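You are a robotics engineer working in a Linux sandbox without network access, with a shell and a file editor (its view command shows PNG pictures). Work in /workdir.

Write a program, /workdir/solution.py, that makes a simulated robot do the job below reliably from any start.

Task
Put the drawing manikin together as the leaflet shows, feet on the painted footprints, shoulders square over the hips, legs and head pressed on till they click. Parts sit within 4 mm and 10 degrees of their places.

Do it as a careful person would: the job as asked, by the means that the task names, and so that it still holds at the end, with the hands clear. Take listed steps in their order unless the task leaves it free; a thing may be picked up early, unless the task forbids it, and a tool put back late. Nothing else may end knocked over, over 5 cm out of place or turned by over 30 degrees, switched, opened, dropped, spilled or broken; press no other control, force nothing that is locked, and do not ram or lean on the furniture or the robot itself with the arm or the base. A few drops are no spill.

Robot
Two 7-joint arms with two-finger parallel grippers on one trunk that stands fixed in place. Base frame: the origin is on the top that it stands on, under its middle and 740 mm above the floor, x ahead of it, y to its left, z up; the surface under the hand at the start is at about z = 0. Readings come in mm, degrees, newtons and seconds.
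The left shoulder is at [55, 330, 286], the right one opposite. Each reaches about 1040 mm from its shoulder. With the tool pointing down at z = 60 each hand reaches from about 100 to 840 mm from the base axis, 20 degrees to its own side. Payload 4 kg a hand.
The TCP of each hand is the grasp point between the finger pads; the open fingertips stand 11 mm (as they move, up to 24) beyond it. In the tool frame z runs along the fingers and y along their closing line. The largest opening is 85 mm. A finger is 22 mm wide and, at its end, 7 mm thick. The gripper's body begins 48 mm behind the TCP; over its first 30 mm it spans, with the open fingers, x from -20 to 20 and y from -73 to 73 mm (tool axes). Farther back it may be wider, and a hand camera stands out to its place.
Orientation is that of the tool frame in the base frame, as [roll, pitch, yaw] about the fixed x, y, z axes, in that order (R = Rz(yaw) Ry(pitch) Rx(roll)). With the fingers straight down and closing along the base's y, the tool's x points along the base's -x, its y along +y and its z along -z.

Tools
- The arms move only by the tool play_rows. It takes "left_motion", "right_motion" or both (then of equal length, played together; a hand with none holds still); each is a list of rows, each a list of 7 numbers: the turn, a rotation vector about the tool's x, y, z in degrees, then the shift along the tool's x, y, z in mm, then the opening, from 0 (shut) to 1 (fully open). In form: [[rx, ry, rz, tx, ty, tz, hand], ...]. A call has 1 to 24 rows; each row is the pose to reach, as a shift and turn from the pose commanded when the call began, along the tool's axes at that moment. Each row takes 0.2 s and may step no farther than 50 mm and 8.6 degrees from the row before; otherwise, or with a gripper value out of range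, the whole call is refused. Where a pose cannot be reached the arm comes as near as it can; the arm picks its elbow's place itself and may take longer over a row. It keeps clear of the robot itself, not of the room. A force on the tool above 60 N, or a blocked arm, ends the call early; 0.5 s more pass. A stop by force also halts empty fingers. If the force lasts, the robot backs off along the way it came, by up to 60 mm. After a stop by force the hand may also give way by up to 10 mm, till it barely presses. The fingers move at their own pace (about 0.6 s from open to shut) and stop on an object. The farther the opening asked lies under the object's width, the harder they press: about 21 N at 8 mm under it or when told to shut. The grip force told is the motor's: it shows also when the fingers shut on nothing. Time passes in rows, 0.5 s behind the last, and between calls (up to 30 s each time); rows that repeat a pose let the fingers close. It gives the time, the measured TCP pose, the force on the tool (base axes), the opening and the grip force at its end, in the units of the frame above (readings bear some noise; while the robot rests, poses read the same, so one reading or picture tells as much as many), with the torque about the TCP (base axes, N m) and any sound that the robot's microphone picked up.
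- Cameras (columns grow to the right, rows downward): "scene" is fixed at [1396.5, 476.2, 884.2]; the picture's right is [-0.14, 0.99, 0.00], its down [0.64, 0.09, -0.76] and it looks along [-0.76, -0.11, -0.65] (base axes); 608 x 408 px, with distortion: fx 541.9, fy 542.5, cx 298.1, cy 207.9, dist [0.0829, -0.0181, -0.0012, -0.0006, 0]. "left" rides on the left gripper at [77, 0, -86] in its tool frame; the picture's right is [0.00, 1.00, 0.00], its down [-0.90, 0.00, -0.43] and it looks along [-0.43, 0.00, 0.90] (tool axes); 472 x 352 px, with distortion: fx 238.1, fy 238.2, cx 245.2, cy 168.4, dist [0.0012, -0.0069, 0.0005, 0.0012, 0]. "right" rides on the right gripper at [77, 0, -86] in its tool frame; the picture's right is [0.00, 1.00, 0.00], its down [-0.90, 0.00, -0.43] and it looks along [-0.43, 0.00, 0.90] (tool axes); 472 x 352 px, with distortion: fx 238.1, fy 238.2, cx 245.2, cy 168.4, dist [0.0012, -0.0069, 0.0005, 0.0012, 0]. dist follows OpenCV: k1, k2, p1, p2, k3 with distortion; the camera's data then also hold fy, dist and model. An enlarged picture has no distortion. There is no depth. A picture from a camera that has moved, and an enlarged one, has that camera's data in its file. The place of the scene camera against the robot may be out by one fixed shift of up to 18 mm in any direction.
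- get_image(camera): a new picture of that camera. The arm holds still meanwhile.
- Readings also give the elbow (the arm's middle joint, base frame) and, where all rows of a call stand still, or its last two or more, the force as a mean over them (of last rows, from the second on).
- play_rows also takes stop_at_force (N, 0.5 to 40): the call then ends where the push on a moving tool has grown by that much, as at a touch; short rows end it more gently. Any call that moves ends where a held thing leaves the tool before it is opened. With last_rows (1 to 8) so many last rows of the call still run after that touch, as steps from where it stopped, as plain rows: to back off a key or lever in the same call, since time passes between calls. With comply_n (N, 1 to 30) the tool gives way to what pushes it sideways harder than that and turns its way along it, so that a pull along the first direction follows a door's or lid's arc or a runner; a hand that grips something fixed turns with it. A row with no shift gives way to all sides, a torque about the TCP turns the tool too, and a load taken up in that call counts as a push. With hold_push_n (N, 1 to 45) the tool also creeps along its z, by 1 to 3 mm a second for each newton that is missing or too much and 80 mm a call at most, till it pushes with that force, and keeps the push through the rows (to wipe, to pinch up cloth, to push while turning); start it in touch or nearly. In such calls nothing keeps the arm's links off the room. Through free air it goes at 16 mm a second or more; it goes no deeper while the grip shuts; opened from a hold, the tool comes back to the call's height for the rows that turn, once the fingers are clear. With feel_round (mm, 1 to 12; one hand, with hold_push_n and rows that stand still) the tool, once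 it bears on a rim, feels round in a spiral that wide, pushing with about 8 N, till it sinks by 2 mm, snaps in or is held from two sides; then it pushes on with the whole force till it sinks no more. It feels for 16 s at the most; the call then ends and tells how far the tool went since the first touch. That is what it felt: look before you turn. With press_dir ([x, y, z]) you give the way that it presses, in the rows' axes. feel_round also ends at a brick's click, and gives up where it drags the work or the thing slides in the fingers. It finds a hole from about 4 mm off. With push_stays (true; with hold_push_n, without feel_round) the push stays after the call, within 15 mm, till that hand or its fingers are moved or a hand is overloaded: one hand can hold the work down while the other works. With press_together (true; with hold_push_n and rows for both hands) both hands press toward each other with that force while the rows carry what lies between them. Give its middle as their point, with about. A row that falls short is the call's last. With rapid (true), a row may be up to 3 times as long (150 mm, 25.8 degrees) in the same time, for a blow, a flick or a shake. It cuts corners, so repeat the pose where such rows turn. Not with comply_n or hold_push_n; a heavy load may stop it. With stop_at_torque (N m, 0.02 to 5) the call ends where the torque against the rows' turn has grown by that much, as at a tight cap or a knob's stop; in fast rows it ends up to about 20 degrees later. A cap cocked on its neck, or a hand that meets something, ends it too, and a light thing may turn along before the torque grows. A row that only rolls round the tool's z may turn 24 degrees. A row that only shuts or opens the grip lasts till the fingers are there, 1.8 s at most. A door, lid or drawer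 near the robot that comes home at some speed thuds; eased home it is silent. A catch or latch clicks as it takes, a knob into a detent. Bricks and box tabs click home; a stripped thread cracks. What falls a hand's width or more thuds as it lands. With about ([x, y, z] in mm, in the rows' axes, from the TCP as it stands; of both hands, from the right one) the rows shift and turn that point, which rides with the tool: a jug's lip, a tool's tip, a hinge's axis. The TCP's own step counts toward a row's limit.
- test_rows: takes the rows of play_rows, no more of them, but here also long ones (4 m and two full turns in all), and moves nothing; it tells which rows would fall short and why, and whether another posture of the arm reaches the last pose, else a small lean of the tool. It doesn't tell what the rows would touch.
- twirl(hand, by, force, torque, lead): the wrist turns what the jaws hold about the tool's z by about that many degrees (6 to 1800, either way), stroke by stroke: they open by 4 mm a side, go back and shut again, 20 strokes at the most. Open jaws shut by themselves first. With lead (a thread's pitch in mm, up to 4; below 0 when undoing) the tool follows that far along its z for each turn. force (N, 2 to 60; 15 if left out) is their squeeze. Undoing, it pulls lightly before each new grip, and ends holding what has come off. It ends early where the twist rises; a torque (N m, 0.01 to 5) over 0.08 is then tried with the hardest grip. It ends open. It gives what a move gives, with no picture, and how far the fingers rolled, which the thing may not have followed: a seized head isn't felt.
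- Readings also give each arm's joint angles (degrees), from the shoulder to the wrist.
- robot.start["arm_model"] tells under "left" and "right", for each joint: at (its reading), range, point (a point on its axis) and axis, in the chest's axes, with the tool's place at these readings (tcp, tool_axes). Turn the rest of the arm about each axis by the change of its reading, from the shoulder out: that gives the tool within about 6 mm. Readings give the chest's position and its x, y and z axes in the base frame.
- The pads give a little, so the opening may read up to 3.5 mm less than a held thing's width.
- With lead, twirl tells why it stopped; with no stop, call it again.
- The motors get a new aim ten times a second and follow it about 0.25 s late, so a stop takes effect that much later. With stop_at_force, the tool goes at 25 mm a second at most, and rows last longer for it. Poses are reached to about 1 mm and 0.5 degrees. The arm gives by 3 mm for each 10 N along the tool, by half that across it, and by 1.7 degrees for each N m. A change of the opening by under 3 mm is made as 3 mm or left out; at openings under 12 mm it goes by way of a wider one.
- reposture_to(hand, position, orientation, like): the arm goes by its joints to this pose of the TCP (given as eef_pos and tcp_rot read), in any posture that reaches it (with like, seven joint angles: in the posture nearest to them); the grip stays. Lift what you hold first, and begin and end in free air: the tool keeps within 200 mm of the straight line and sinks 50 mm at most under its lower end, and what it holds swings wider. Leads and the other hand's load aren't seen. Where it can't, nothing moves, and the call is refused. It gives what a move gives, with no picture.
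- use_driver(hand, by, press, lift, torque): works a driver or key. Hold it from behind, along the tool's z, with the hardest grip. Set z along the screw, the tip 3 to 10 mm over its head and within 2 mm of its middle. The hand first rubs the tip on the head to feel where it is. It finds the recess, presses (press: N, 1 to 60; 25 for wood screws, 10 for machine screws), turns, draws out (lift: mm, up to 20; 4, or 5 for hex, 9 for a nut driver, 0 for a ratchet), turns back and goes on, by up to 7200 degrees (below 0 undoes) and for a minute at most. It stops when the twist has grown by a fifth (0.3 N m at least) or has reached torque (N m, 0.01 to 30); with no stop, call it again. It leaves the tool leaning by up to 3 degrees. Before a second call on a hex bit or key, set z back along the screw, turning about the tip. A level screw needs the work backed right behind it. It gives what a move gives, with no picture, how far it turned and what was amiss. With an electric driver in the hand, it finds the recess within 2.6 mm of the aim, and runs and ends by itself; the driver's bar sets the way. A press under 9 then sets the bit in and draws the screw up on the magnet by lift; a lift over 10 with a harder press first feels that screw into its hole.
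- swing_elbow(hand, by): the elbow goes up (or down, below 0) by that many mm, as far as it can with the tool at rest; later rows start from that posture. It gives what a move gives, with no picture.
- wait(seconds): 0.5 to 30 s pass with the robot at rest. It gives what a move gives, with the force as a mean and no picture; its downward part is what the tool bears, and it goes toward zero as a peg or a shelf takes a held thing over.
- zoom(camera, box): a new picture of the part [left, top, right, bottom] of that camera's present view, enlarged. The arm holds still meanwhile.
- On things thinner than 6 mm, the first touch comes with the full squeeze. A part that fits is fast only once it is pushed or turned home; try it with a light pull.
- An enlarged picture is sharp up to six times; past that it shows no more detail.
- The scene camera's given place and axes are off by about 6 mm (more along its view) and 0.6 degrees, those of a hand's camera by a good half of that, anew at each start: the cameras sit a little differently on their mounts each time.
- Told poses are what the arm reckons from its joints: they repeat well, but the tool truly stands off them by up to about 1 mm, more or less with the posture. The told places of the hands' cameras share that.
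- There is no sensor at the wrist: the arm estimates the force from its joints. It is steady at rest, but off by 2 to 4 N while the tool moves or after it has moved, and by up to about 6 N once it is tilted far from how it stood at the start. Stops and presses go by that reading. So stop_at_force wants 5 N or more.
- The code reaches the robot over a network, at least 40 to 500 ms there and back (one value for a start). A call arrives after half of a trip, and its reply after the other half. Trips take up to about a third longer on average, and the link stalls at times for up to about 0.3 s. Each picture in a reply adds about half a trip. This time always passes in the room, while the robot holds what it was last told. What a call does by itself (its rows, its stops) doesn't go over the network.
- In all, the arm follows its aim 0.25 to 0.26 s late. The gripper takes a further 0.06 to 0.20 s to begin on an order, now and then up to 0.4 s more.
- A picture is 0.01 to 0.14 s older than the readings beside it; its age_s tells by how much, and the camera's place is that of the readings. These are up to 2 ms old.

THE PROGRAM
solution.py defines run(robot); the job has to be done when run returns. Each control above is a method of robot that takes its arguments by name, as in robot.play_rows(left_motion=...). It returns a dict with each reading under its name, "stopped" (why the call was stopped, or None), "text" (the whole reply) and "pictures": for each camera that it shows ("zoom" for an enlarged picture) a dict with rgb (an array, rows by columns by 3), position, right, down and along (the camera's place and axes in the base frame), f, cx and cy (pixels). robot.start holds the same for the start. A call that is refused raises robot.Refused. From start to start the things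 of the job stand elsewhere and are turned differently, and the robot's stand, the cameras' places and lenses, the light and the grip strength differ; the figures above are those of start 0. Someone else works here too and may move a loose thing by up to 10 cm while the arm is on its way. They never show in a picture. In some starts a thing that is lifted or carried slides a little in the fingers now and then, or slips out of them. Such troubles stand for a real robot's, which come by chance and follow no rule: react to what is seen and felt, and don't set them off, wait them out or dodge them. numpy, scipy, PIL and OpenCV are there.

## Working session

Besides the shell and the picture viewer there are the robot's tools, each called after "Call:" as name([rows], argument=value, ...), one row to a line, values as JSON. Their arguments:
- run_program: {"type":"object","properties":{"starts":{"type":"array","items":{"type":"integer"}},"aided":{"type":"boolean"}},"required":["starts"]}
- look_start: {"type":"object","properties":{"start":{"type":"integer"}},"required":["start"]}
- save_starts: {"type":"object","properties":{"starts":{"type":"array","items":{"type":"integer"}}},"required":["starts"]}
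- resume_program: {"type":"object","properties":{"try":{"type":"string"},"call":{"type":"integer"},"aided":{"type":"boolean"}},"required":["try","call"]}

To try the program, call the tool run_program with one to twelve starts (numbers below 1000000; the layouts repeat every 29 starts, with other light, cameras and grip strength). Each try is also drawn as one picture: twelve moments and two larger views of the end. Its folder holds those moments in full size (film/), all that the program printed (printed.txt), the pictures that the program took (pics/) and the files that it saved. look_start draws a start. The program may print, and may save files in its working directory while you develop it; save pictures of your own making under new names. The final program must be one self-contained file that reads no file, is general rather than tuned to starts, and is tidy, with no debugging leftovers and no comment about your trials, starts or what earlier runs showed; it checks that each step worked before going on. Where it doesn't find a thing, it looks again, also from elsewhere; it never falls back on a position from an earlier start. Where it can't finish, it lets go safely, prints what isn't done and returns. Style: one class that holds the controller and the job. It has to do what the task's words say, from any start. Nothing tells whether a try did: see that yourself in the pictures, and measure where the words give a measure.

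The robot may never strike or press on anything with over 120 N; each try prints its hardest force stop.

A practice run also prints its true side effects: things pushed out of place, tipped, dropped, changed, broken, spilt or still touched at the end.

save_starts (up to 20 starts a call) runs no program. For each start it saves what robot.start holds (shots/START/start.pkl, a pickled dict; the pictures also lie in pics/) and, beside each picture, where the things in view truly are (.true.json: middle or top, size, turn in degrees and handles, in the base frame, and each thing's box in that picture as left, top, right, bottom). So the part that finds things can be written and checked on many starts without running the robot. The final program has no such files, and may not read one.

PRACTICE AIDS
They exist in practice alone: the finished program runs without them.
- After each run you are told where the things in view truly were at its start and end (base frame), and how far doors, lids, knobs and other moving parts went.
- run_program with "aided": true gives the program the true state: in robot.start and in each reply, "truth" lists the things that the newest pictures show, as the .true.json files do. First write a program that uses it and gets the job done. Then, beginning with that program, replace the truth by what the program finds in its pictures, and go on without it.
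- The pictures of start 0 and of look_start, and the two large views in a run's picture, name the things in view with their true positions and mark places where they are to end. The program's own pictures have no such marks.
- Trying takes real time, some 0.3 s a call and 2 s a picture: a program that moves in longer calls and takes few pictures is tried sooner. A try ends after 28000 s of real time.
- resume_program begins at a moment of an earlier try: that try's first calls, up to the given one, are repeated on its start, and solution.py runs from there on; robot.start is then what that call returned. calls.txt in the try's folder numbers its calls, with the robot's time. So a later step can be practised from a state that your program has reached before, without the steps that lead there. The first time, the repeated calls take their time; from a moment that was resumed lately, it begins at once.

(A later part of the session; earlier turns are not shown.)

```bash
cd /workdir; cat src/30_motion.py
```

```text
# ---------------------------------------------------------------- the controller and the job

class ManikinBuilder:
    """Finds the parts, takes them one by one and seats them. A step that fails raises RuntimeError."""

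    def __init__(self, robot):
        self.robot = robot
        self.readings = dict(robot.start)
        chest = pose(robot.start["chest position"], np.array(robot.start["chest axes"]).T)
        self.arms = {hand: read_arm(robot.start["arm_model"][hand], chest) for hand in HANDS}
        self.opening = {hand: MAX_OPENING for hand in HANDS}
        self.mount = {hand: CAMERA_MOUNT for hand in HANDS}
        self.mount_share = {hand: 0.35 for hand in HANDS}
        self.grey = {}
        self.near = self.far = self.board = None
        self.loose = []
        self.figure = []
        self.held = None

    # ------------------------------------------------------------ readings

    def call(self, name, **arguments):
        """Calls the robot, and keeps track of its readings and of the part that it holds."""
        reply = getattr(self.robot, name)(**arguments)
        self.readings.update(reply)
        if self.held is not None:
            self.held.place = self.tool(self.held.hand) @ self.held.hold
        return reply

    def tool(self, hand):
        axes = Rotation.from_euler("xyz", self.readings[hand + "_tcp_rot"], degrees=True).as_matrix()
        return pose(self.readings[hand + "_eef_pos"], axes)

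    def joints(self, hand):
        return np.array(self.readings[hand + "_joint angles"], float)

    def width(self, hand):
        return float(self.readings[hand + "_grip_width"])

    def force(self, hand):
        return np.array(self.readings[hand + "_contact_force"], float)

    def check_grip(self):
        """Gives up the held part if the fingers have lost it."""
        if self.held is not None and self.width(self.held.hand) < 5:
            lost, self.held = self.held, None
            raise RuntimeError(f"the {lost.kind} has left the fingers")

    # ------------------------------------------------------------ clearance

    def robot_blocks(self, hand):
        """The trunk and the other arm."""
        other = HANDS[1 - HANDS.index(hand)]
        points, _, tools = forward(self.arms[other], self.joints(other)[None])
        blocks = [rod((0, 0, -50), (0, 0, 80), 65), rod((0, 0, 0), (0, 0, 1000), 38)]
        chain = [points[0, 1] * (1, 1, 0), points[0, 1], points[0, 3], points[0, 5], apply(tools[0], (0, 0, -140))]
        blocks += [rod(a - 55 * unit(b - a), b + 55 * unit(b - a), 70) for a, b in zip(chain, chain[1:])]
        return blocks + [block(tools[0] @ shift(22, 0, -80), (92, 80, 105), 40)]

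    def obstacles(self, hand, but=None):
        """All that a hand has to keep clear of."""
        blocks = self.robot_blocks(hand) + room_blocks(self.board)
        for thing in self.loose + self.figure:
            if thing.kind == "leaflet":
                blocks.append(block(thing.place @ LEAFLET_LEAN @ shift(0, 12, 150), (222, 20, 162)))
            elif thing is not but:
                blocks += body_blocks(SHAPES[thing.kind], thing.place)
        return blocks

    def moving_spheres(self, hand, opening=None):
        """Spheres that cover the hand, as it is and as it is to open, and what it holds."""
        spheres = [hand_spheres(self.width(hand))]
        if opening is not None:
            spheres.append(hand_spheres(opening))
        if self.held is not None and self.held.hand == hand:
            spheres.append(body_spheres(SHAPES[self.held.kind], self.held.hold))
        return np.vstack(spheres)

    def room(self, hand, joints, blocks, spheres):
        """For each posture, its gap to each obstacle and, last, a measure of the room that the arm leaves itself."""
        arm = self.arms[hand]
        points, axes, tools = forward(arm, joints)
        on_hand, (on_links, radii) = carry(tools, spheres[:, :3]), link_spheres(points, axes)
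        found = np.minimum(gaps(on_hand, spheres[:, 3], blocks), gaps(on_links, radii, blocks))
        own = [(segment_distance(on_hand, arm.shoulder, end) - spheres[:, 3]).min(1) - 55
               for end in (points[:, 3], points[:, 1] * (1, 1, 0))]
        return np.column_stack([found, np.minimum(np.min(own + [5 * (limit_room(arm, joints) - 3)], 0), 60)])

    def path_room(self, hand, joints, path, blocks, spheres):
        """The room (steps, n, obstacles) along a path of rows from each posture, and the postures at its end."""
        traced, reached = [joints], np.ones(len(joints), bool)
        for goal in path:
            joints, miss = approach(self.arms[hand], joints, goal, 2)
            traced.append(joints)
            reached &= miss < 2.5
        if len(joints) == 1:
            traced = [a + (b - a) * s for a, b in zip(traced, traced[1:]) for s in (0, 0.25, 0.5, 0.75)] + traced[-1:]
        room = self.room(hand, np.vstack(traced), blocks, spheres).reshape(len(traced), len(joints), len(blocks) + 1)
        room[:, ~reached] = -1e3
        return room, joints

    def path_test(self, hand, stops, blocks, spheres, then=None):
        """A function that tells, for postures at the first of some poses, whether rows lead through the rest."""
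        path = [p for a, b in zip(stops, stops[1:]) for p in between(a, b, step=30)]

        def passable(joints):
            room, ends = self.path_room(hand, joints, path, blocks, spheres)
            fit = (room[:, :, :-1].min((0, 2)) > -0.5) & (room[:, :, -1].min(0) > 5)
            return fit & then(ends) if then and fit.any() else fit
        return passable

    @staticmethod
    def roomy(room, tight_start=True, tight_end=True):
        """Whether paths keep a margin, which may dwindle only toward an end that is tight anyway."""
        wanted = np.full(room.shape, 10.0)
        if tight_start:
            wanted = np.minimum(wanted, np.maximum(np.maximum.accumulate(room) - 4, np.clip(room[0] - 1.5, -30, 1)))
        if tight_end:
            wanted = np.minimum(wanted, np.maximum(np.maximum.accumulate(room[::-1])[::-1] - 4, 1))
        return (room >= wanted).all((0, 2))

    # ------------------------------------------------------------ planning

    def lifted(self, hand, tool, height):
        """The tool pose raised to a height and drawn to where the arm reaches it."""
        result = tool.copy()
        result[2, 3] = max(tool[2, 3], height)
        way = result[:3, 3] - WRIST_TO_TCP * result[:3, 2] - self.arms[hand].shoulder
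        out = np.linalg.norm(way[:2])
        farthest = np.sqrt(max(700.0 ** 2 - way[2] ** 2, 1.0))
        if height > tool[2, 3] and out > farthest:
            result[:2, 3] -= way[:2] * (1 - farthest / out)
        return result

    def safe_height(self, spheres, *tools):
        """The tool's height at which it passes over any loose part, wherever that may have been put."""
        tops = [apply(t.place, SHAPES[t.kind].points)[:, 2].max() for t in self.loose
                if t.kind in PARTS and t.kind != "arm"]
        hanging = max((spheres[:, 3] - spheres[:, :3] @ tool[2, :3]).max() for tool in tools)
        return max(tops + [50]) + 12 + hanging

    def can_sweep(self, hand, a, b, blocks, spheres):
        """Whether the joints can turn evenly from one posture to another, the tool near its straight line."""
        places = forward(self.arms[hand], np.linspace(a, b, 12))[2][:, :3, 3]
        straight = np.linspace(places[0], places[-1], len(places))
        if np.linalg.norm(places - straight, axis=1).max() > 150 or places[:, 2].min() < straight[:, 2].min() - 30:
            return False
        count = max(np.abs(b - a).max() / 3, np.linalg.norm(np.diff(places, axis=0), axis=1).max() * 0.7)
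        room = self.room(hand, np.linspace(a, b, int(count) + 3), blocks, spheres + (0, 0, 0, SWING))
        return self.roomy(room[:, None], tight_end=False)[0]

    def find_detour(self, hand, start, goals, blocks, spheres):
        """Postures that lead from one to any of some others, by way of a roadmap."""
        nodes = hanging_postures(self.arms[hand])
        nodes = nodes[self.room(hand, nodes, blocks, spheres + (0, 0, 0, SWING)).min(1) >= 12]
        nodes = np.vstack([start, goals, nodes])
        weighted = nodes * (1, 2, 0.7, 1, 0.4, 0.5, 0.25)
        lengths = cdist(weighted, weighted)
        cost = np.where(lengths < np.sort(lengths, 1)[:, [min(30, len(nodes) - 1)]], lengths + 15, 0)
        cost, sound = np.maximum(cost, cost.T), set()
        for _ in range(150):
            total, before = dijkstra(cost, indices=0, return_predecessors=True)
            route = [1 + int(np.argmin(total[1:len(goals) + 1]))]
            if not np.isfinite(total[route[0]]):
                return None
            while route[0]:
                route.insert(0, before[route[0]])
            for i, j in set(zip(route, route[1:])) - sound:
                if self.can_sweep(hand, nodes[i], nodes[j], blocks, spheres):
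                    sound.add((i, j))
                else:
                    cost[i, j] = cost[j, i] = 0
            if sound.issuperset(zip(route, route[1:])):
                return self.straighten(hand, nodes[route], blocks, spheres)
        return None

    def straighten(self, hand, route, blocks, spheres):
        """A route of postures without needless stops or wrist turns; its start is left out."""
        even = route.copy()
        even[:, 6] = np.linspace(route[0, 6], route[-1, 6], len(route))
        if all(self.can_sweep(hand, a, b, blocks, spheres) for a, b in zip(even, even[1:])):
            route = even
        kept = [0]
        while kept[-1] < len(route) - 1:
            kept.append(next(j for j in range(len(route) - 1, kept[-1], -1) if j == kept[-1] + 1
                             or self.can_sweep(hand, route[kept[-1]], route[j], blocks, spheres)))
        return list(route[kept[1:]])

    def plan_travel(self, hand, goal, then, spheres, effort):
        """A way to a pose, as rows, postures and rows again, that leaves the arm fit for what follows.

        then(joints) tells for postures at the goal whether the next moves can be made from them.
        Effort 0 allows rows alone, 1 also one change of posture, 2 any detour."""
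        start, now, blocks = self.tool(hand), self.joints(hand)[None], self.obstacles(hand)
        ends = postures(self.arms[hand], goal)
        if not len(ends) or not (then(ends) & (self.room(hand, ends, blocks, spheres).min(1) > 1)).any():
            return None
        lowest = min(start[2, 3], goal[2, 3])
        if np.linalg.norm(goal[:2, 3] - start[:2, 3]) > 110:
            lowest = max(lowest, self.safe_height(spheres, start, goal))
        heights = [lowest] + [h for h in (130, 190, 250, 310, 370, 440) if h > lowest + 20]
        tops = [(self.lifted(hand, start, h), self.lifted(hand, goal, h)) for h in heights]
        for long_way in (False, True):
            for a, b in tops:
                path = between(start, a, step=35) + between(a, b, long_way) + between(b, goal, step=35)
                room, end = self.path_room(hand, now, path, blocks, spheres)
                if self.roomy(room)[0] and then(end)[0]:
                    return path, [], []
        open_ways = []
        for a, b in tops if effort else []:
            if hand_gap(np.array([a, b]), spheres + (0, 0, 0, SWING), blocks).min() < 4:
                continue
            rise, sink = between(start, a, step=35), between(b, goal, step=35)
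            room, top = self.path_room(hand, now, rise, blocks, spheres)
            options = postures(self.arms[hand], b)
            if not self.roomy(room)[0] or not len(options):
                continue
            room, end = self.path_room(hand, options, sink, blocks, spheres)
            fit = self.roomy(room, tight_start=False) & then(end)
            options = options[fit]
            cost = np.abs(options - top).max(1) - 2 * room[0, fit].min(1) + np.abs(options[:, 4])
            for option in options[np.argsort(cost)]:
                if self.can_sweep(hand, top[0], option, blocks, spheres):
                    return rise, [option], sink
            if len(options) and effort > 1:
                open_ways.append((abs(b[2, 3] - 300), rise, top, options, sink))
        for _, rise, top, options, sink in sorted(open_ways, key=lambda way: way[0])[:3]:
            route = self.find_detour(hand, top, options, blocks, spheres)
            if route:
                return rise, route, sink
        return None

    # ------------------------------------------------------------ motion

    def play(self, hand, path, opening=None, **options):
        """Plays tool poses as rows, with the fingers going to an opening in mm. Returns the last reply."""
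        if opening is not None:
            self.opening[hand] = opening
        grip = float(np.clip(self.opening[hand] / MAX_OPENING, 0, 1))
        start = self.tool(hand)
        size = int(np.ceil(len(path) / np.ceil(len(path) / 24)))
        for first in range(0, len(path), size):
            steps = [inverse(start) @ goal for goal in path[first:first + size]]
            rows = [[*Rotation.from_matrix(s[:3, :3]).as_rotvec(degrees=True).tolist(), *s[:3, 3].tolist(), grip]
                    for s in steps]
            reply = self.call("play_rows", **{hand + "_motion": rows}, **options)
            self.check_grip()
            start = start @ steps[-1]
            if reply["stopped"] or apart(self.tool(hand), start)[0] > 15:
                break
        return reply

    def line(self, hand, goal, step=45.0, opening=None, **options):
        return self.play(hand, between(self.tool(hand), goal, step=step), opening, **options)

    def set_grip(self, hand, opening):
        return self.play(hand, [self.tool(hand)], opening)

    def follow(self, hand, path, opening=None):
        """Plays a path, if it moves at all, and lets the arm settle. Tells whether the tool is at its end."""
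        path = [p for p, q in zip(path, [self.tool(hand)] + path) if max(apart(p, q)) > 0.3]
        if not path and opening in (None, self.opening[hand]):
            return True
        path = path or [self.tool(hand)]
        reply = self.play(hand, path + path[-1:], opening)
        distance, angle = apart(self.tool(hand), path[-1])
        return not reply["stopped"] and distance < 4 and angle < 2

    def reposture(self, hand, joints):
        """Turns the joints to a posture. Tells whether they got there."""
        goal = forward(self.arms[hand], joints[None])[2][0]
        orientation = Rotation.from_matrix(goal[:3, :3]).as_euler("xyz", degrees=True)
        try:
            reply = self.call("reposture_to", hand=hand, position=goal[:3, 3].tolist(),
                              orientation=orientation.tolist(), like=joints.tolist())
        except self.robot.Refused:
            return False
        self.check_grip()
        return not reply["stopped"] and np.abs(self.joints(hand) - joints).max() < 5

    def travel(self, hand, goal, then=None, opening=None, effort=2):
        """Takes the tool to a pose round everything known. Tells whether it got there."""
        then = then or (lambda joints: np.ones(len(joints), bool))
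        for _ in range(4):
            way = self.plan_travel(hand, goal, then, self.moving_spheres(hand, opening), effort)
            if way is None:
                return False
            first, route, last = way
            if (self.follow(hand, first, opening) and all(self.reposture(hand, joints) for joints in route)
                    and self.follow(hand, last) and then(self.joints(hand)[None])[0]):
                return True
        return False

    def visit(self, hand, goals, then=None, opening=None):
        """Goes to the first of some poses that takes the least effort; then(goal) gives the test for it."""
        return any(self.travel(hand, goal, then and then(goal), opening, effort)
                   for effort in range(3) for goal in goals)

    def stand_off(self, hand, near, then, opening=None):
        """Goes beside and above a pose, for a first look at what lies there."""
        blocks, spheres = self.obstacles(hand), self.moving_spheres(hand, opening)
        height = max(self.safe_height(spheres, near), near[2, 3] + 15)
        side = np.copysign(45, (self.arms[hand].shoulder - near[:3, 3]) @ near[:3, 1])
        goals = [self.lifted(hand, near @ shift(y=y), height) for y in (side, -side, 0)] + [near]
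        if not self.visit(hand, goals, lambda goal: self.path_test(hand, [goal, near], blocks, spheres, then), opening):
            raise RuntimeError("the arm finds no way there")
```

```bash
cd /workdir; cat src/40_look.py src/50_job.py
```

```text
    # ------------------------------------------------------------ looking

    def look(self, hand, points=None, margin=0.0):
        """A view from a hand's camera, enlarged to some points with so many mm round them."""
        whole = self.robot.start["pictures"][hand]
        size = np.array(whole["rgb"].shape[1::-1], float)
        low, high = np.zeros(2), size
        if points is not None:
            local = apply(inverse(self.tool(hand) @ self.mount[hand]), np.reshape(points, (-1, 3)))
            scale = whole["f"] / np.maximum(local[:, 2:], 30)
            pixels = local[:, :2] * scale + (whole["cx"], whole["cy"])
            low = np.clip((pixels - margin * scale).min(0), 0, size - 30)
            high = np.clip((pixels + margin * scale).max(0), low + 30, size)
        picture = self.call("zoom", camera=hand, box=[*low.tolist(), *high.tolist()])["pictures"]["zoom"]
        view = read_view(picture, self.tool(hand) @ self.mount[hand])
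        view.hiders = [(shape(self.width(h)), self.tool(h), 1.5) for h in HANDS for shape in (finger_pads, finger_links)]
        view.load = [] if self.held is None else [(SHAPES[self.held.kind], self.held.place, 1.5)]
        return view

    def look_at(self, hand, things, margin):
        return self.look(hand, joined(things).points, margin)

    def amid(self, views, things):
        """The views, with all that is known to be there hiding these things."""
        others = [(SHAPES[t.kind], t.place, 6.0 if t.kind == "leaflet" else 1.5) for t in self.loose + self.figure
                  if t.kind != "stud" and not any(t is s for s in things)]
        carried = any(t is self.held for t in things)
        return [changed(view, hiders=view.hiders + others + ([] if carried else view.load)) for view in views]

    def measure(self, views, things, pivot, doubt, reach=4.0):
        """The motion that brings things from where they are thought to be to where the views show them.

        Also tells the share of their outline that agrees with the views then."""
        return best_fit(self.amid(views, things), joined(things), pivot, doubt, reach)

    def calibrate(self, hand):
        """Finds where the hand's camera sits, from the finger pads that it sees."""
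        width, tool = self.width(hand), self.tool(hand)
        views = [self.look(hand, apply(tool, (0, side * (width / 2 + 5), fingertip(width) - 15)), 30) for side in (-1, 1)]
        views = [changed(view, camera=CAMERA_MOUNT, hiders=[(finger_links(width), np.eye(4), 1.0)]) for view in views]
        pads = finger_pads(width)
        for start in [shift(x, y) for x in (-4, 0, 4) for y in (-4, 0, 4)]:
            place = fit(views, pads, CAMERA_MOUNT, (4, 4, 4, 0.01, 0.01, 0.01), 5, start)
            share = np.mean([agreement([view], pads, place) for view in views])
            if share > self.mount_share[hand]:
                self.mount[hand], self.mount_share[hand] = inverse(place) @ CAMERA_MOUNT, share

    def face(self, hand, target, distance):
        """Brings a hand's camera to where it sees a point from above. Tells whether it got there."""
        aim = apply(CAMERA_MOUNT, (0, -0.1 * distance, distance))
        goals = [pose(target) @ turn("z", yaw) @ turn("y", 180 + lean) @ pose(-aim)
                 for yaw in range(0, 360, 30) for lean in (0, -18, 18)]
        goals = [goal for goal in goals if len(postures(self.arms[hand], goal))]
        goals.sort(key=lambda goal: np.dot(apart(self.tool(hand), goal), (1, 3)) + 3 * tilt(goal))
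        return self.visit(hand, goals[:10], opening=MAX_OPENING)

    # ------------------------------------------------------------ finding the parts

    def ground(self, points):
        """The height of table, board or plinth under some points."""
        on_board = (np.abs(apply(inverse(self.board), points)[..., :2]) < (380, 150)).all(-1)
        on_plinth = np.linalg.norm((points - self.figure[0].place[:3, 3])[..., :2], axis=-1) < 60
        return np.where(on_plinth, 30.0, 10.0 * on_board)

    def wood_in(self, hand, view):
        """The maps of the wood in a view that no known thing accounts for."""
        return wood_maps(self.amid([view], [])[0], self.board, self.grey[hand])

    def refine(self, view, small, maps, area, kind, place):
        """A part fitted to a view from a rough pose, with the merit of that fit."""
        body = SHAPES[kind]
        hanging = kind == "arm" and place[2, 2] > 0.9
        lean = 0.2 if kind == "stud" or (abs(place[2, 2]) > 0.999 and not hanging) else 2 if hanging else 5
        thing, pivot = SimpleNamespace(kind=kind, place=place), pose(apply(place, body.centre))
        moved, share = self.measure([view], [thing], pivot, (2.3, 2.3, 0.8, lean, lean, 2 if hanging else 5))
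        thing.place = moved @ place
        _, covered, size = slide(small, maps, body, thing.place, 0)
        seen = ((silhouette(small, body, thing.place) % 3 > 0) & maps.any(2)).sum()
        thing.merit = min(covered / area, 1) + share
        thing.sound = share > 0.4 and covered > 0.5 * seen and seen > 0.3 * size
        return thing

    def rough_poses(self, small, maps, patch, kinds):
        """The kinds and poses of parts whose outlines cover a patch of wood best."""
        found, reach = [], int(np.sqrt(patch.mask.sum())) + 8
        for kind in kinds:
            for rest in rest_poses(kind):
                height = apply(rest, SHAPES[kind].centre)[2]
                floor = self.ground(on_level(small, patch.pixel, height + 10))
                place = pose(on_level(small, patch.pixel, height + floor) - height * UP) @ rest
                place, covered, _ = slide(small, maps, SHAPES[kind], place, reach)
                found.append((covered, kind, place))
        found.sort(key=lambda entry: -entry[0])
        best = []
        for covered, kind, place in found[:150]:
            if len(best) < 7 and covered > 0.6 * found[0][0] and all(
                    kind != other or difference(kind, place, pose_) > 32 for other, pose_ in best):
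                best.append((kind, place))
        for kind, place in best:
            body = SHAPES[kind]
            for step in (5, 2):
                pivot = pose(apply(place, body.centre))
                turns = [pivot @ turn("z", yaw) @ inverse(pivot) @ place for yaw in (0, -step, step)]
                place = max((slide(small, maps, body, each, 6) for each in turns), key=lambda slid: slid[1])[0]
            points = apply(place, body.points)
            yield kind, shift(z=self.ground(apply(place, body.centre)) - points[:, 2].min()) @ place
            if np.ptp(self.ground(points)) > 0:
                yield kind, settled(body, place, self.ground)

    def identify(self, hand, view, spot, presumed):
        """The part that a view shows at a spot, or None; presumed are things that may well be there."""
        pixel, depth = project(view, spot)
        small = shrunk(view, min(1.2 * depth / view.f, 1.0))
        maps = self.wood_in(hand, small)
        patches = wood_patches(small, maps)
        if not patches:
            return None
        patch = min(patches, key=lambda p: np.hypot(*(np.argwhere(p.mask)[:, ::-1] - project(small, spot)[0]).T).min())
        maps = np.where(cv2.dilate(patch.mask.astype(np.uint8), disc(3))[..., None], maps, np.minimum(maps, 0))
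        area = maps.sum(2).clip(0).sum()
        if patch.area < 90:
            presumed = presumed + [SimpleNamespace(kind="stud", place=pose(on_level(small, patch.pixel, 15) - 5 * UP))]
        found = [self.refine(view, small, maps, area, thing.kind, thing.place) for thing in presumed]
        if not any(thing.merit > 1.6 for thing in found) and patch.area > 60:
            kinds = [kind for kind in PARTS if kind in self.missing()]
            for thing in found:
                thing.merit += 0.05
            found += [self.refine(view, small, maps, area, *rough) for rough in self.rough_poses(small, maps, patch, kinds)]
        return max((thing for thing in found if thing.sound), key=lambda thing: thing.merit, default=None)

    def missing(self):
        """The kinds of the parts that the figure still lacks, in their order."""
        left = list(ORDER)
        for thing in self.figure[1:]:
            left.remove(thing.kind)
        return left

    def scan(self, hand, target=None):
        """Brings what is known of the parts in a hand's sight up to date, or of those round one part only."""
        whole = self.look(hand)
        on_board = board_top(whole, self.board) & uncovered(self.amid([whole], [])[0]) & (whole.image.max(2) < 245)
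        if on_board.sum() > 6000 or hand not in self.grey:
            self.grey[hand] = np.median(tints(whole.image[on_board]), 0) if on_board.any() else np.zeros(2)

        def wanted(point):
            return target is None or np.linalg.norm((point - target.place[:3, 3])[:2]) < 150

        for thing in [t for t in self.loose if t.kind not in ("rack", "leaflet") and wanted(t.place[:3, 3])]:
            points = apply(thing.place, SHAPES[thing.kind].points)
            if thing is target or in_sight(self.amid([whole], [thing])[0], points).mean() > 0.9:
                self.loose = [t for t in self.loose if t is not thing]
                if thing.kind != "stud":
                    self.note(self.identify(hand, self.look(hand, points, 22), points.mean(0), [thing]), thing)
        tried = []
        while len(tried) < 20:
            patches = [p for p in wood_patches(whole, self.wood_in(hand, whole)) if wanted(p.middle)
                       and p.area > (60 if target is None else 0) and not any(mask[p.mask].mean() > 0.5 > abs(
                           p.mask.sum() / mask.sum() - 1.3) for mask in tried)]
            if not patches:
                break
            patch = patches[0]
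            tried.append(patch.mask)
            slots = [SimpleNamespace(kind="arm", place=self.board @ slot) for slot in RACK_SLOTS]
            slots = [slot for slot in slots if "arm" in self.missing() and np.linalg.norm(
                project(whole, joined([slot]).points)[0] - patch.pixel, axis=1).min() < 10]
            self.note(self.identify(hand, self.look(hand, patch.corners, 25), patch.middle, slots))

    def note(self, found, known=None):
        """Adds a thing that was found to the loose ones; if it is one known before, that one's place is set right."""
        if found is None:
            return
        if known is not None and known.kind == found.kind:
            same = min((found.place @ s for s in symmetries(known.kind)), key=lambda place: turning(place, known.place))
            if turning(same, known.place) < 20:
                found, known.place, known.merit = known, same, found.merit
        self.loose.append(found)

    # ------------------------------------------------------------ the workplace

    def place_board(self, board):
        self.board = board
        self.figure = [SimpleNamespace(kind="plinth", place=board @ PLINTH_ON_BOARD, seat=np.eye(4))]
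        self.loose = [SimpleNamespace(kind="rack", place=board @ RACK_ON_BOARD)]

    def look_at_scene(self):
        height, width = self.robot.start["pictures"]["scene"]["rgb"].shape[:2]
        picture = self.call("zoom", camera="scene", box=[0, 0, width, height])["pictures"]["zoom"]
        axes = np.column_stack([picture[name] for name in ("right", "down", "along")])
        return read_view(picture, squared(pose(picture["position"], axes)))

    def find_workplace(self):
        """Finds the board, roughly from where the cameras are and then closely with the hand that is farther off."""
        scene, views = self.look_at_scene(), [self.look(hand) for hand in HANDS]
        rough = best_stand([shrunk(view, 0.5) for view in [scene] + views], board_pairs(20), shift(440), (440, 800, 180),
                           (20, 20, 4))
        rough = best_stand([scene], board_pairs(8), rough, (40, 40, 6), (5, 5, 1))
        self.place_board(rough)
        self.near, self.far = sorted(HANDS, key=lambda hand: np.linalg.norm(self.arms[hand].shoulder - rough[:3, 3]))
        end = np.sign(apply(inverse(rough), self.arms[self.far].shoulder)[0])
        for x in (170, 260, 80):
            if not self.face(self.far, apply(rough, (end * x, 0, 10)), 400):
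                continue
            self.calibrate(self.far)
            views.append(self.look(self.far))
            board = best_stand(views[2:], board_pairs(8), rough, (60, 60, 8), (5, 5, 1))
            self.place_board(board)
            things = [SimpleNamespace(kind="board", place=board)] + self.figure + self.loose
            moved, share = self.measure(views[2:], things, board, (2, 2, 0.5, 0.05, 0.05, 1), 8)
            if share > 0.4:
                self.place_board(level(moved @ board))
                break
        else:
            raise RuntimeError("the work board is not to be seen")
        scene.camera = self.board @ inverse(rough) @ scene.camera
        leaflet = best_stand([scene] + views, leaflet_pairs(10), self.board @ shift(y=250), (400, 150, 30), (10, 10, 3))
        leaflet = best_stand([scene] + views, leaflet_pairs(5), leaflet, (12, 12, 3), (3, 3, 1))
        self.loose.append(SimpleNamespace(kind="leaflet", place=leaflet))

    # ------------------------------------------------------------ choosing a grip

    @staticmethod
    def pick_stops(grip):
        """The tool's poses before, at and after taking a part."""
        return [grip @ shift(z=-70), grip, shift(z=35) @ grip]

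    @staticmethod
    def put_stops(goal, hold):
        """The tool's poses before, just above, at and after setting a part down."""
        tool = goal.place @ inverse(hold)
        above = shift(z=goal.entry + 4) @ tool
        return [shift(*goal.aside, 22) @ above, above, tool, tool @ shift(z=-55)]

    def choose_grip(self, thing, goals, hand):
        """The grip that serves best to take a part to one of some goals, or None."""
        arm, grips = self.arms[hand], grips_of(thing)
        blocks, own = self.obstacles(hand, but=thing), body_blocks(SHAPES[thing.kind], thing.place)
        picks = np.array([thing.place @ grip.tool for grip in grips]).reshape(-1, 4, 4)
        usable, widths = within_reach(arm, picks), np.array([grip.width for grip in grips])
        for width in set(widths[usable]):
            some = usable & (widths == width)
            usable[some] = ((hand_gap(picks[some], jaws(width, PICK_PLAY), blocks) > 1.2)
                            & (hand_gap(picks[some], hand_spheres(width + PICK_PLAY), own) > 1))
        grips, picks = [grip for grip, good in zip(grips, usable) if good], picks[usable]
        if not grips:
            return None
        puts = np.array([goal.place for goal in goals])[None] @ np.array([grip.tool for grip in grips])[:, None]
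        costs = ((np.array([grip.drawback for grip in grips]) + tilt(picks) + turning(self.tool(hand), picks) / 10)[:, None]
                 + 1.3 * tilt(puts) + turning(picks[:, None], puts) / 10 + [goal.drawback for goal in goals])
        costs[(tilt(puts) > 93) | ~within_reach(arm, puts)] = np.inf
        known = {}

        def entries(stops, spheres):
            key = np.round(stops[1], 1).tobytes()
            if key not in known:
                joints = postures(arm, stops[0]) if hand_gap(np.array(stops), spheres, blocks).min() > 0.8 else []
                known[key] = joints[self.path_test(hand, stops, blocks, spheres)(joints)] if len(joints) else []
            return known[key]

        best, least, tried = None, np.inf, 0
        for i, j in zip(*np.unravel_index(np.argsort(costs, None)[:6000], costs.shape)):
            if costs[i, j] >= least or tried > 60:
                break
            first = entries(self.pick_stops(picks[i]), jaws(grips[i].width, PICK_PLAY))
            then = len(first) and entries(self.put_stops(goals[j], inverse(grips[i].tool)), jaws(grips[i].width, PUT_PLAY))
            if len(first) and len(then):
                ways = cdist(self.joints(hand)[None] * JOINT_COSTS, first * JOINT_COSTS, "chebyshev").T
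                cost = costs[i, j] + (ways + cdist(first * JOINT_COSTS, then * JOINT_COSTS, "chebyshev")).min()
                cost += 40 / min(len(first), len(then))
                tried += 1
                if cost < least:
                    best, least = SimpleNamespace(**vars(grips[i]), hand=hand, cost=cost), cost
        return best

    def choose_goal(self, goals):
        """The goal to which the held part can best be taken."""
        hand, hold = self.held.hand, self.held.hold
        blocks, spheres = self.obstacles(hand), jaws(self.width(hand), PUT_PLAY)
        best, least = None, np.inf
        for goal in goals:
            stops = self.put_stops(goal, hold)
            joints = postures(self.arms[hand], stops[0]) if tilt(stops[0]) < 100 else []
            joints = joints[self.path_test(hand, stops, blocks, spheres)(joints)] if len(joints) else []
            if len(joints):
                cost = np.abs((joints - self.joints(hand)) * JOINT_COSTS).max(1).min() + 40 / len(joints)
                cost += 1.3 * tilt(stops[0]) + goal.drawback
                if cost < least:
                    best, least = goal, cost
        return best

    # ------------------------------------------------------------ taking a part

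    def confirm(self, views, thing):
        """Sets a resting thing's place right from views of it."""
        pivot = pose(apply(thing.place, SHAPES[thing.kind].points.mean(0)))
        upright = abs(thing.place[2, 2]) > 0.99 and thing.kind != "arm"
        doubt = (5, 5, 0.8, 0.2, 0.2, 8) if upright else (5, 5, 1.5, 3, 3, 6)
        moved, share = self.measure(views, [thing], pivot, doubt, 6)
        if share < 0.45:
            raise RuntimeError(f"the {thing.kind} is not where it was")
        thing.place = moved @ thing.place

    def pick(self, thing, grip):
        """Takes a part and lifts it."""
        hand, opening, spheres = grip.hand, grip.width + PICK_PLAY, jaws(grip.width, PICK_PLAY)

        def plan():
            stops = self.pick_stops(thing.place @ grip.tool)
            return stops, self.path_test(hand, stops, self.obstacles(hand, but=thing), spheres)

        stops, passable = plan()
        self.stand_off(hand, stops[0], passable, opening)
        views = [self.look(hand, apply(thing.place, SHAPES[thing.kind].points), 20)]
        self.confirm(views, thing)
        stops, passable = plan()
        if not self.travel(hand, stops[0], passable, opening):
            raise RuntimeError(f"the hand can't get at the {thing.kind}")
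        views.append(self.look(hand, apply(thing.place, SHAPES[thing.kind].points), 8))
        self.confirm(views, thing)
        stops, passable = plan()
        path = between(self.tool(hand), stops[1] @ shift(z=-55), step=5)
        self.play(hand, path + between(path[-1], stops[1], step=5), stop_at_force=9)
        if apart(self.tool(hand), stops[1])[0] > 2.5:
            self.line(hand, stops[0], step=20)
            raise RuntimeError(f"the hand met something on its way to the {thing.kind}")
        self.set_grip(hand, 0)
        if not -5 < self.width(hand) - grip.width < 2.5:
            self.set_grip(hand, opening)
            self.line(hand, stops[0], step=20)
            raise RuntimeError(f"the fingers missed the {thing.kind}")
        hold = inverse(self.tool(hand)) @ thing.place
        thing.hand, thing.site = hand, grip.site
        thing.hold = shift(y=-(hold @ grip.site)[1, 3]) @ hold
        self.loose, self.held = [t for t in self.loose if t is not thing], thing
        self.line(hand, stops[2], step=8)

    def measure_hold(self, view):
        """Sets right how the held part sits in the fingers."""
        thing, tool = self.held, self.tool(self.held.hand)
        pivot = pose((thing.place @ thing.site)[:3, 3], tool[:3, :3])
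        moved, share = self.measure([view], [thing], pivot, (2, 0.4, 0.7, 1, 3, 3), 3)
        if share < 0.45:
            raise RuntimeError(f"can't tell how the {thing.kind} sits in the fingers")
        thing.place = moved @ thing.place
        thing.hold = inverse(tool) @ thing.place

    # ------------------------------------------------------------ seating a part

    def seat_goals(self, kind):
        """The poses in which the next part of a kind may be seated."""
        goals, plinth = [], self.figure[0].place
        for seat in PARTS[kind].seats:
            if not any(t.kind == kind and t.seat is seat for t in self.figure):
                aside = 12 * unit(plinth[:2, :2] @ seat[:2, 3])
                goals += [SimpleNamespace(place=plinth @ seat @ same, seat=seat, same=same, entry=PARTS[kind].entry,
                                          aside=aside, drawback=0) for same in symmetries(kind)]
        return goals

    def measure_support(self, views, kind, seat):
        """Sets the figure's place right from views of the parts that show where a seat is."""
        support = [t for t in self.figure if t.kind in PARTS[kind].rests_on]
        moved, share = self.measure(views, support, self.figure[0].place @ seat, (3, 3, 0.7, 0.3, 0.3, 3))
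        if share < 0.45:
            raise RuntimeError(f"the seat of the {kind} is not where it was")
        for thing in self.figure:
            thing.place = moved @ thing.place

    def support_points(self, kind, seat):
        points = joined([t for t in self.figure if t.kind in PARTS[kind].rests_on]).points
        return points[points[:, 2] > (self.figure[0].place @ seat)[2, 3] - 40]

    def seat(self):
        """Seats the held part on the figure and lets go of it."""
        thing, hand = self.held, self.held.hand
        goal = self.choose_goal(self.seat_goals(thing.kind))
        if goal is None:
            raise RuntimeError(f"the {thing.kind} can't be seated from this grip")
        spheres = jaws(self.width(hand), PUT_PLAY)

        def plan():
            goal.place = self.figure[0].place @ goal.seat @ goal.same
            stops = self.put_stops(goal, thing.hold)
            return stops, self.path_test(hand, stops, self.obstacles(hand), spheres)

        stops, passable = plan()
        self.stand_off(hand, stops[0], passable)
        self.measure_hold(self.look(hand, apply(thing.place, SHAPES[thing.kind].points), 6))
        views = [self.look(hand, self.support_points(thing.kind, goal.seat), 8)]
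        self.measure_support(views, thing.kind, goal.seat)
        stops, passable = plan()
        if not self.travel(hand, stops[0], passable):
            raise RuntimeError(f"the {thing.kind} can't be brought over its seat")
        views.append(self.look(hand, np.vstack([self.support_points(thing.kind, goal.seat),
                                                apply(thing.place, SHAPES[thing.kind].points)]), 5))
        self.measure_hold(views[-1])
        self.measure_support(views, thing.kind, goal.seat)
        stops, passable = plan()
        self.insert(goal, stops)

    def insert(self, goal, stops):
        thing, hand = self.held, self.held.hand
        self.play(hand, between(self.tool(hand), stops[1], step=5) + [stops[1]], stop_at_force=8)
        self.line(hand, shift(z=-1) @ stops[2], step=2, stop_at_force=7)
        print("short", thing.place[2, 3] - goal.place[2, 3])
        if PARTS[thing.kind].clicks:
            down = (-self.tool(hand)[2, :3]).tolist()
            self.play(hand, [self.tool(hand)] * 10, hold_push_n=22, press_dir=down)
            print("short after press", thing.place[2, 3] - goal.place[2, 3])
        self.held = None
        thing.seat, thing.place = goal.seat, self.figure[0].place @ goal.seat
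        self.figure.append(thing)
        self.set_grip(hand, self.width(hand) + PUT_PLAY + 1)
        self.line(hand, self.tool(hand) @ shift(z=-55), step=15)
        self.set_grip(hand, 70)
        view = self.look(hand, np.vstack([self.support_points(thing.kind, goal.seat), apply(thing.place, SHAPES[thing.kind].points)]), 6)
        try:
            self.measure_support([view], thing.kind, goal.seat)
        except RuntimeError as e:
            print(e)
        moved, share = self.measure([view], [thing], thing.place, (0.4, 0.4, 5, 2, 2, 8))
        off = inverse(thing.place) @ moved @ thing.place
        print("seated", thing.kind, off[:3, 3], Rotation.from_matrix(off[:3, :3]).as_rotvec(degrees=True), share)
```

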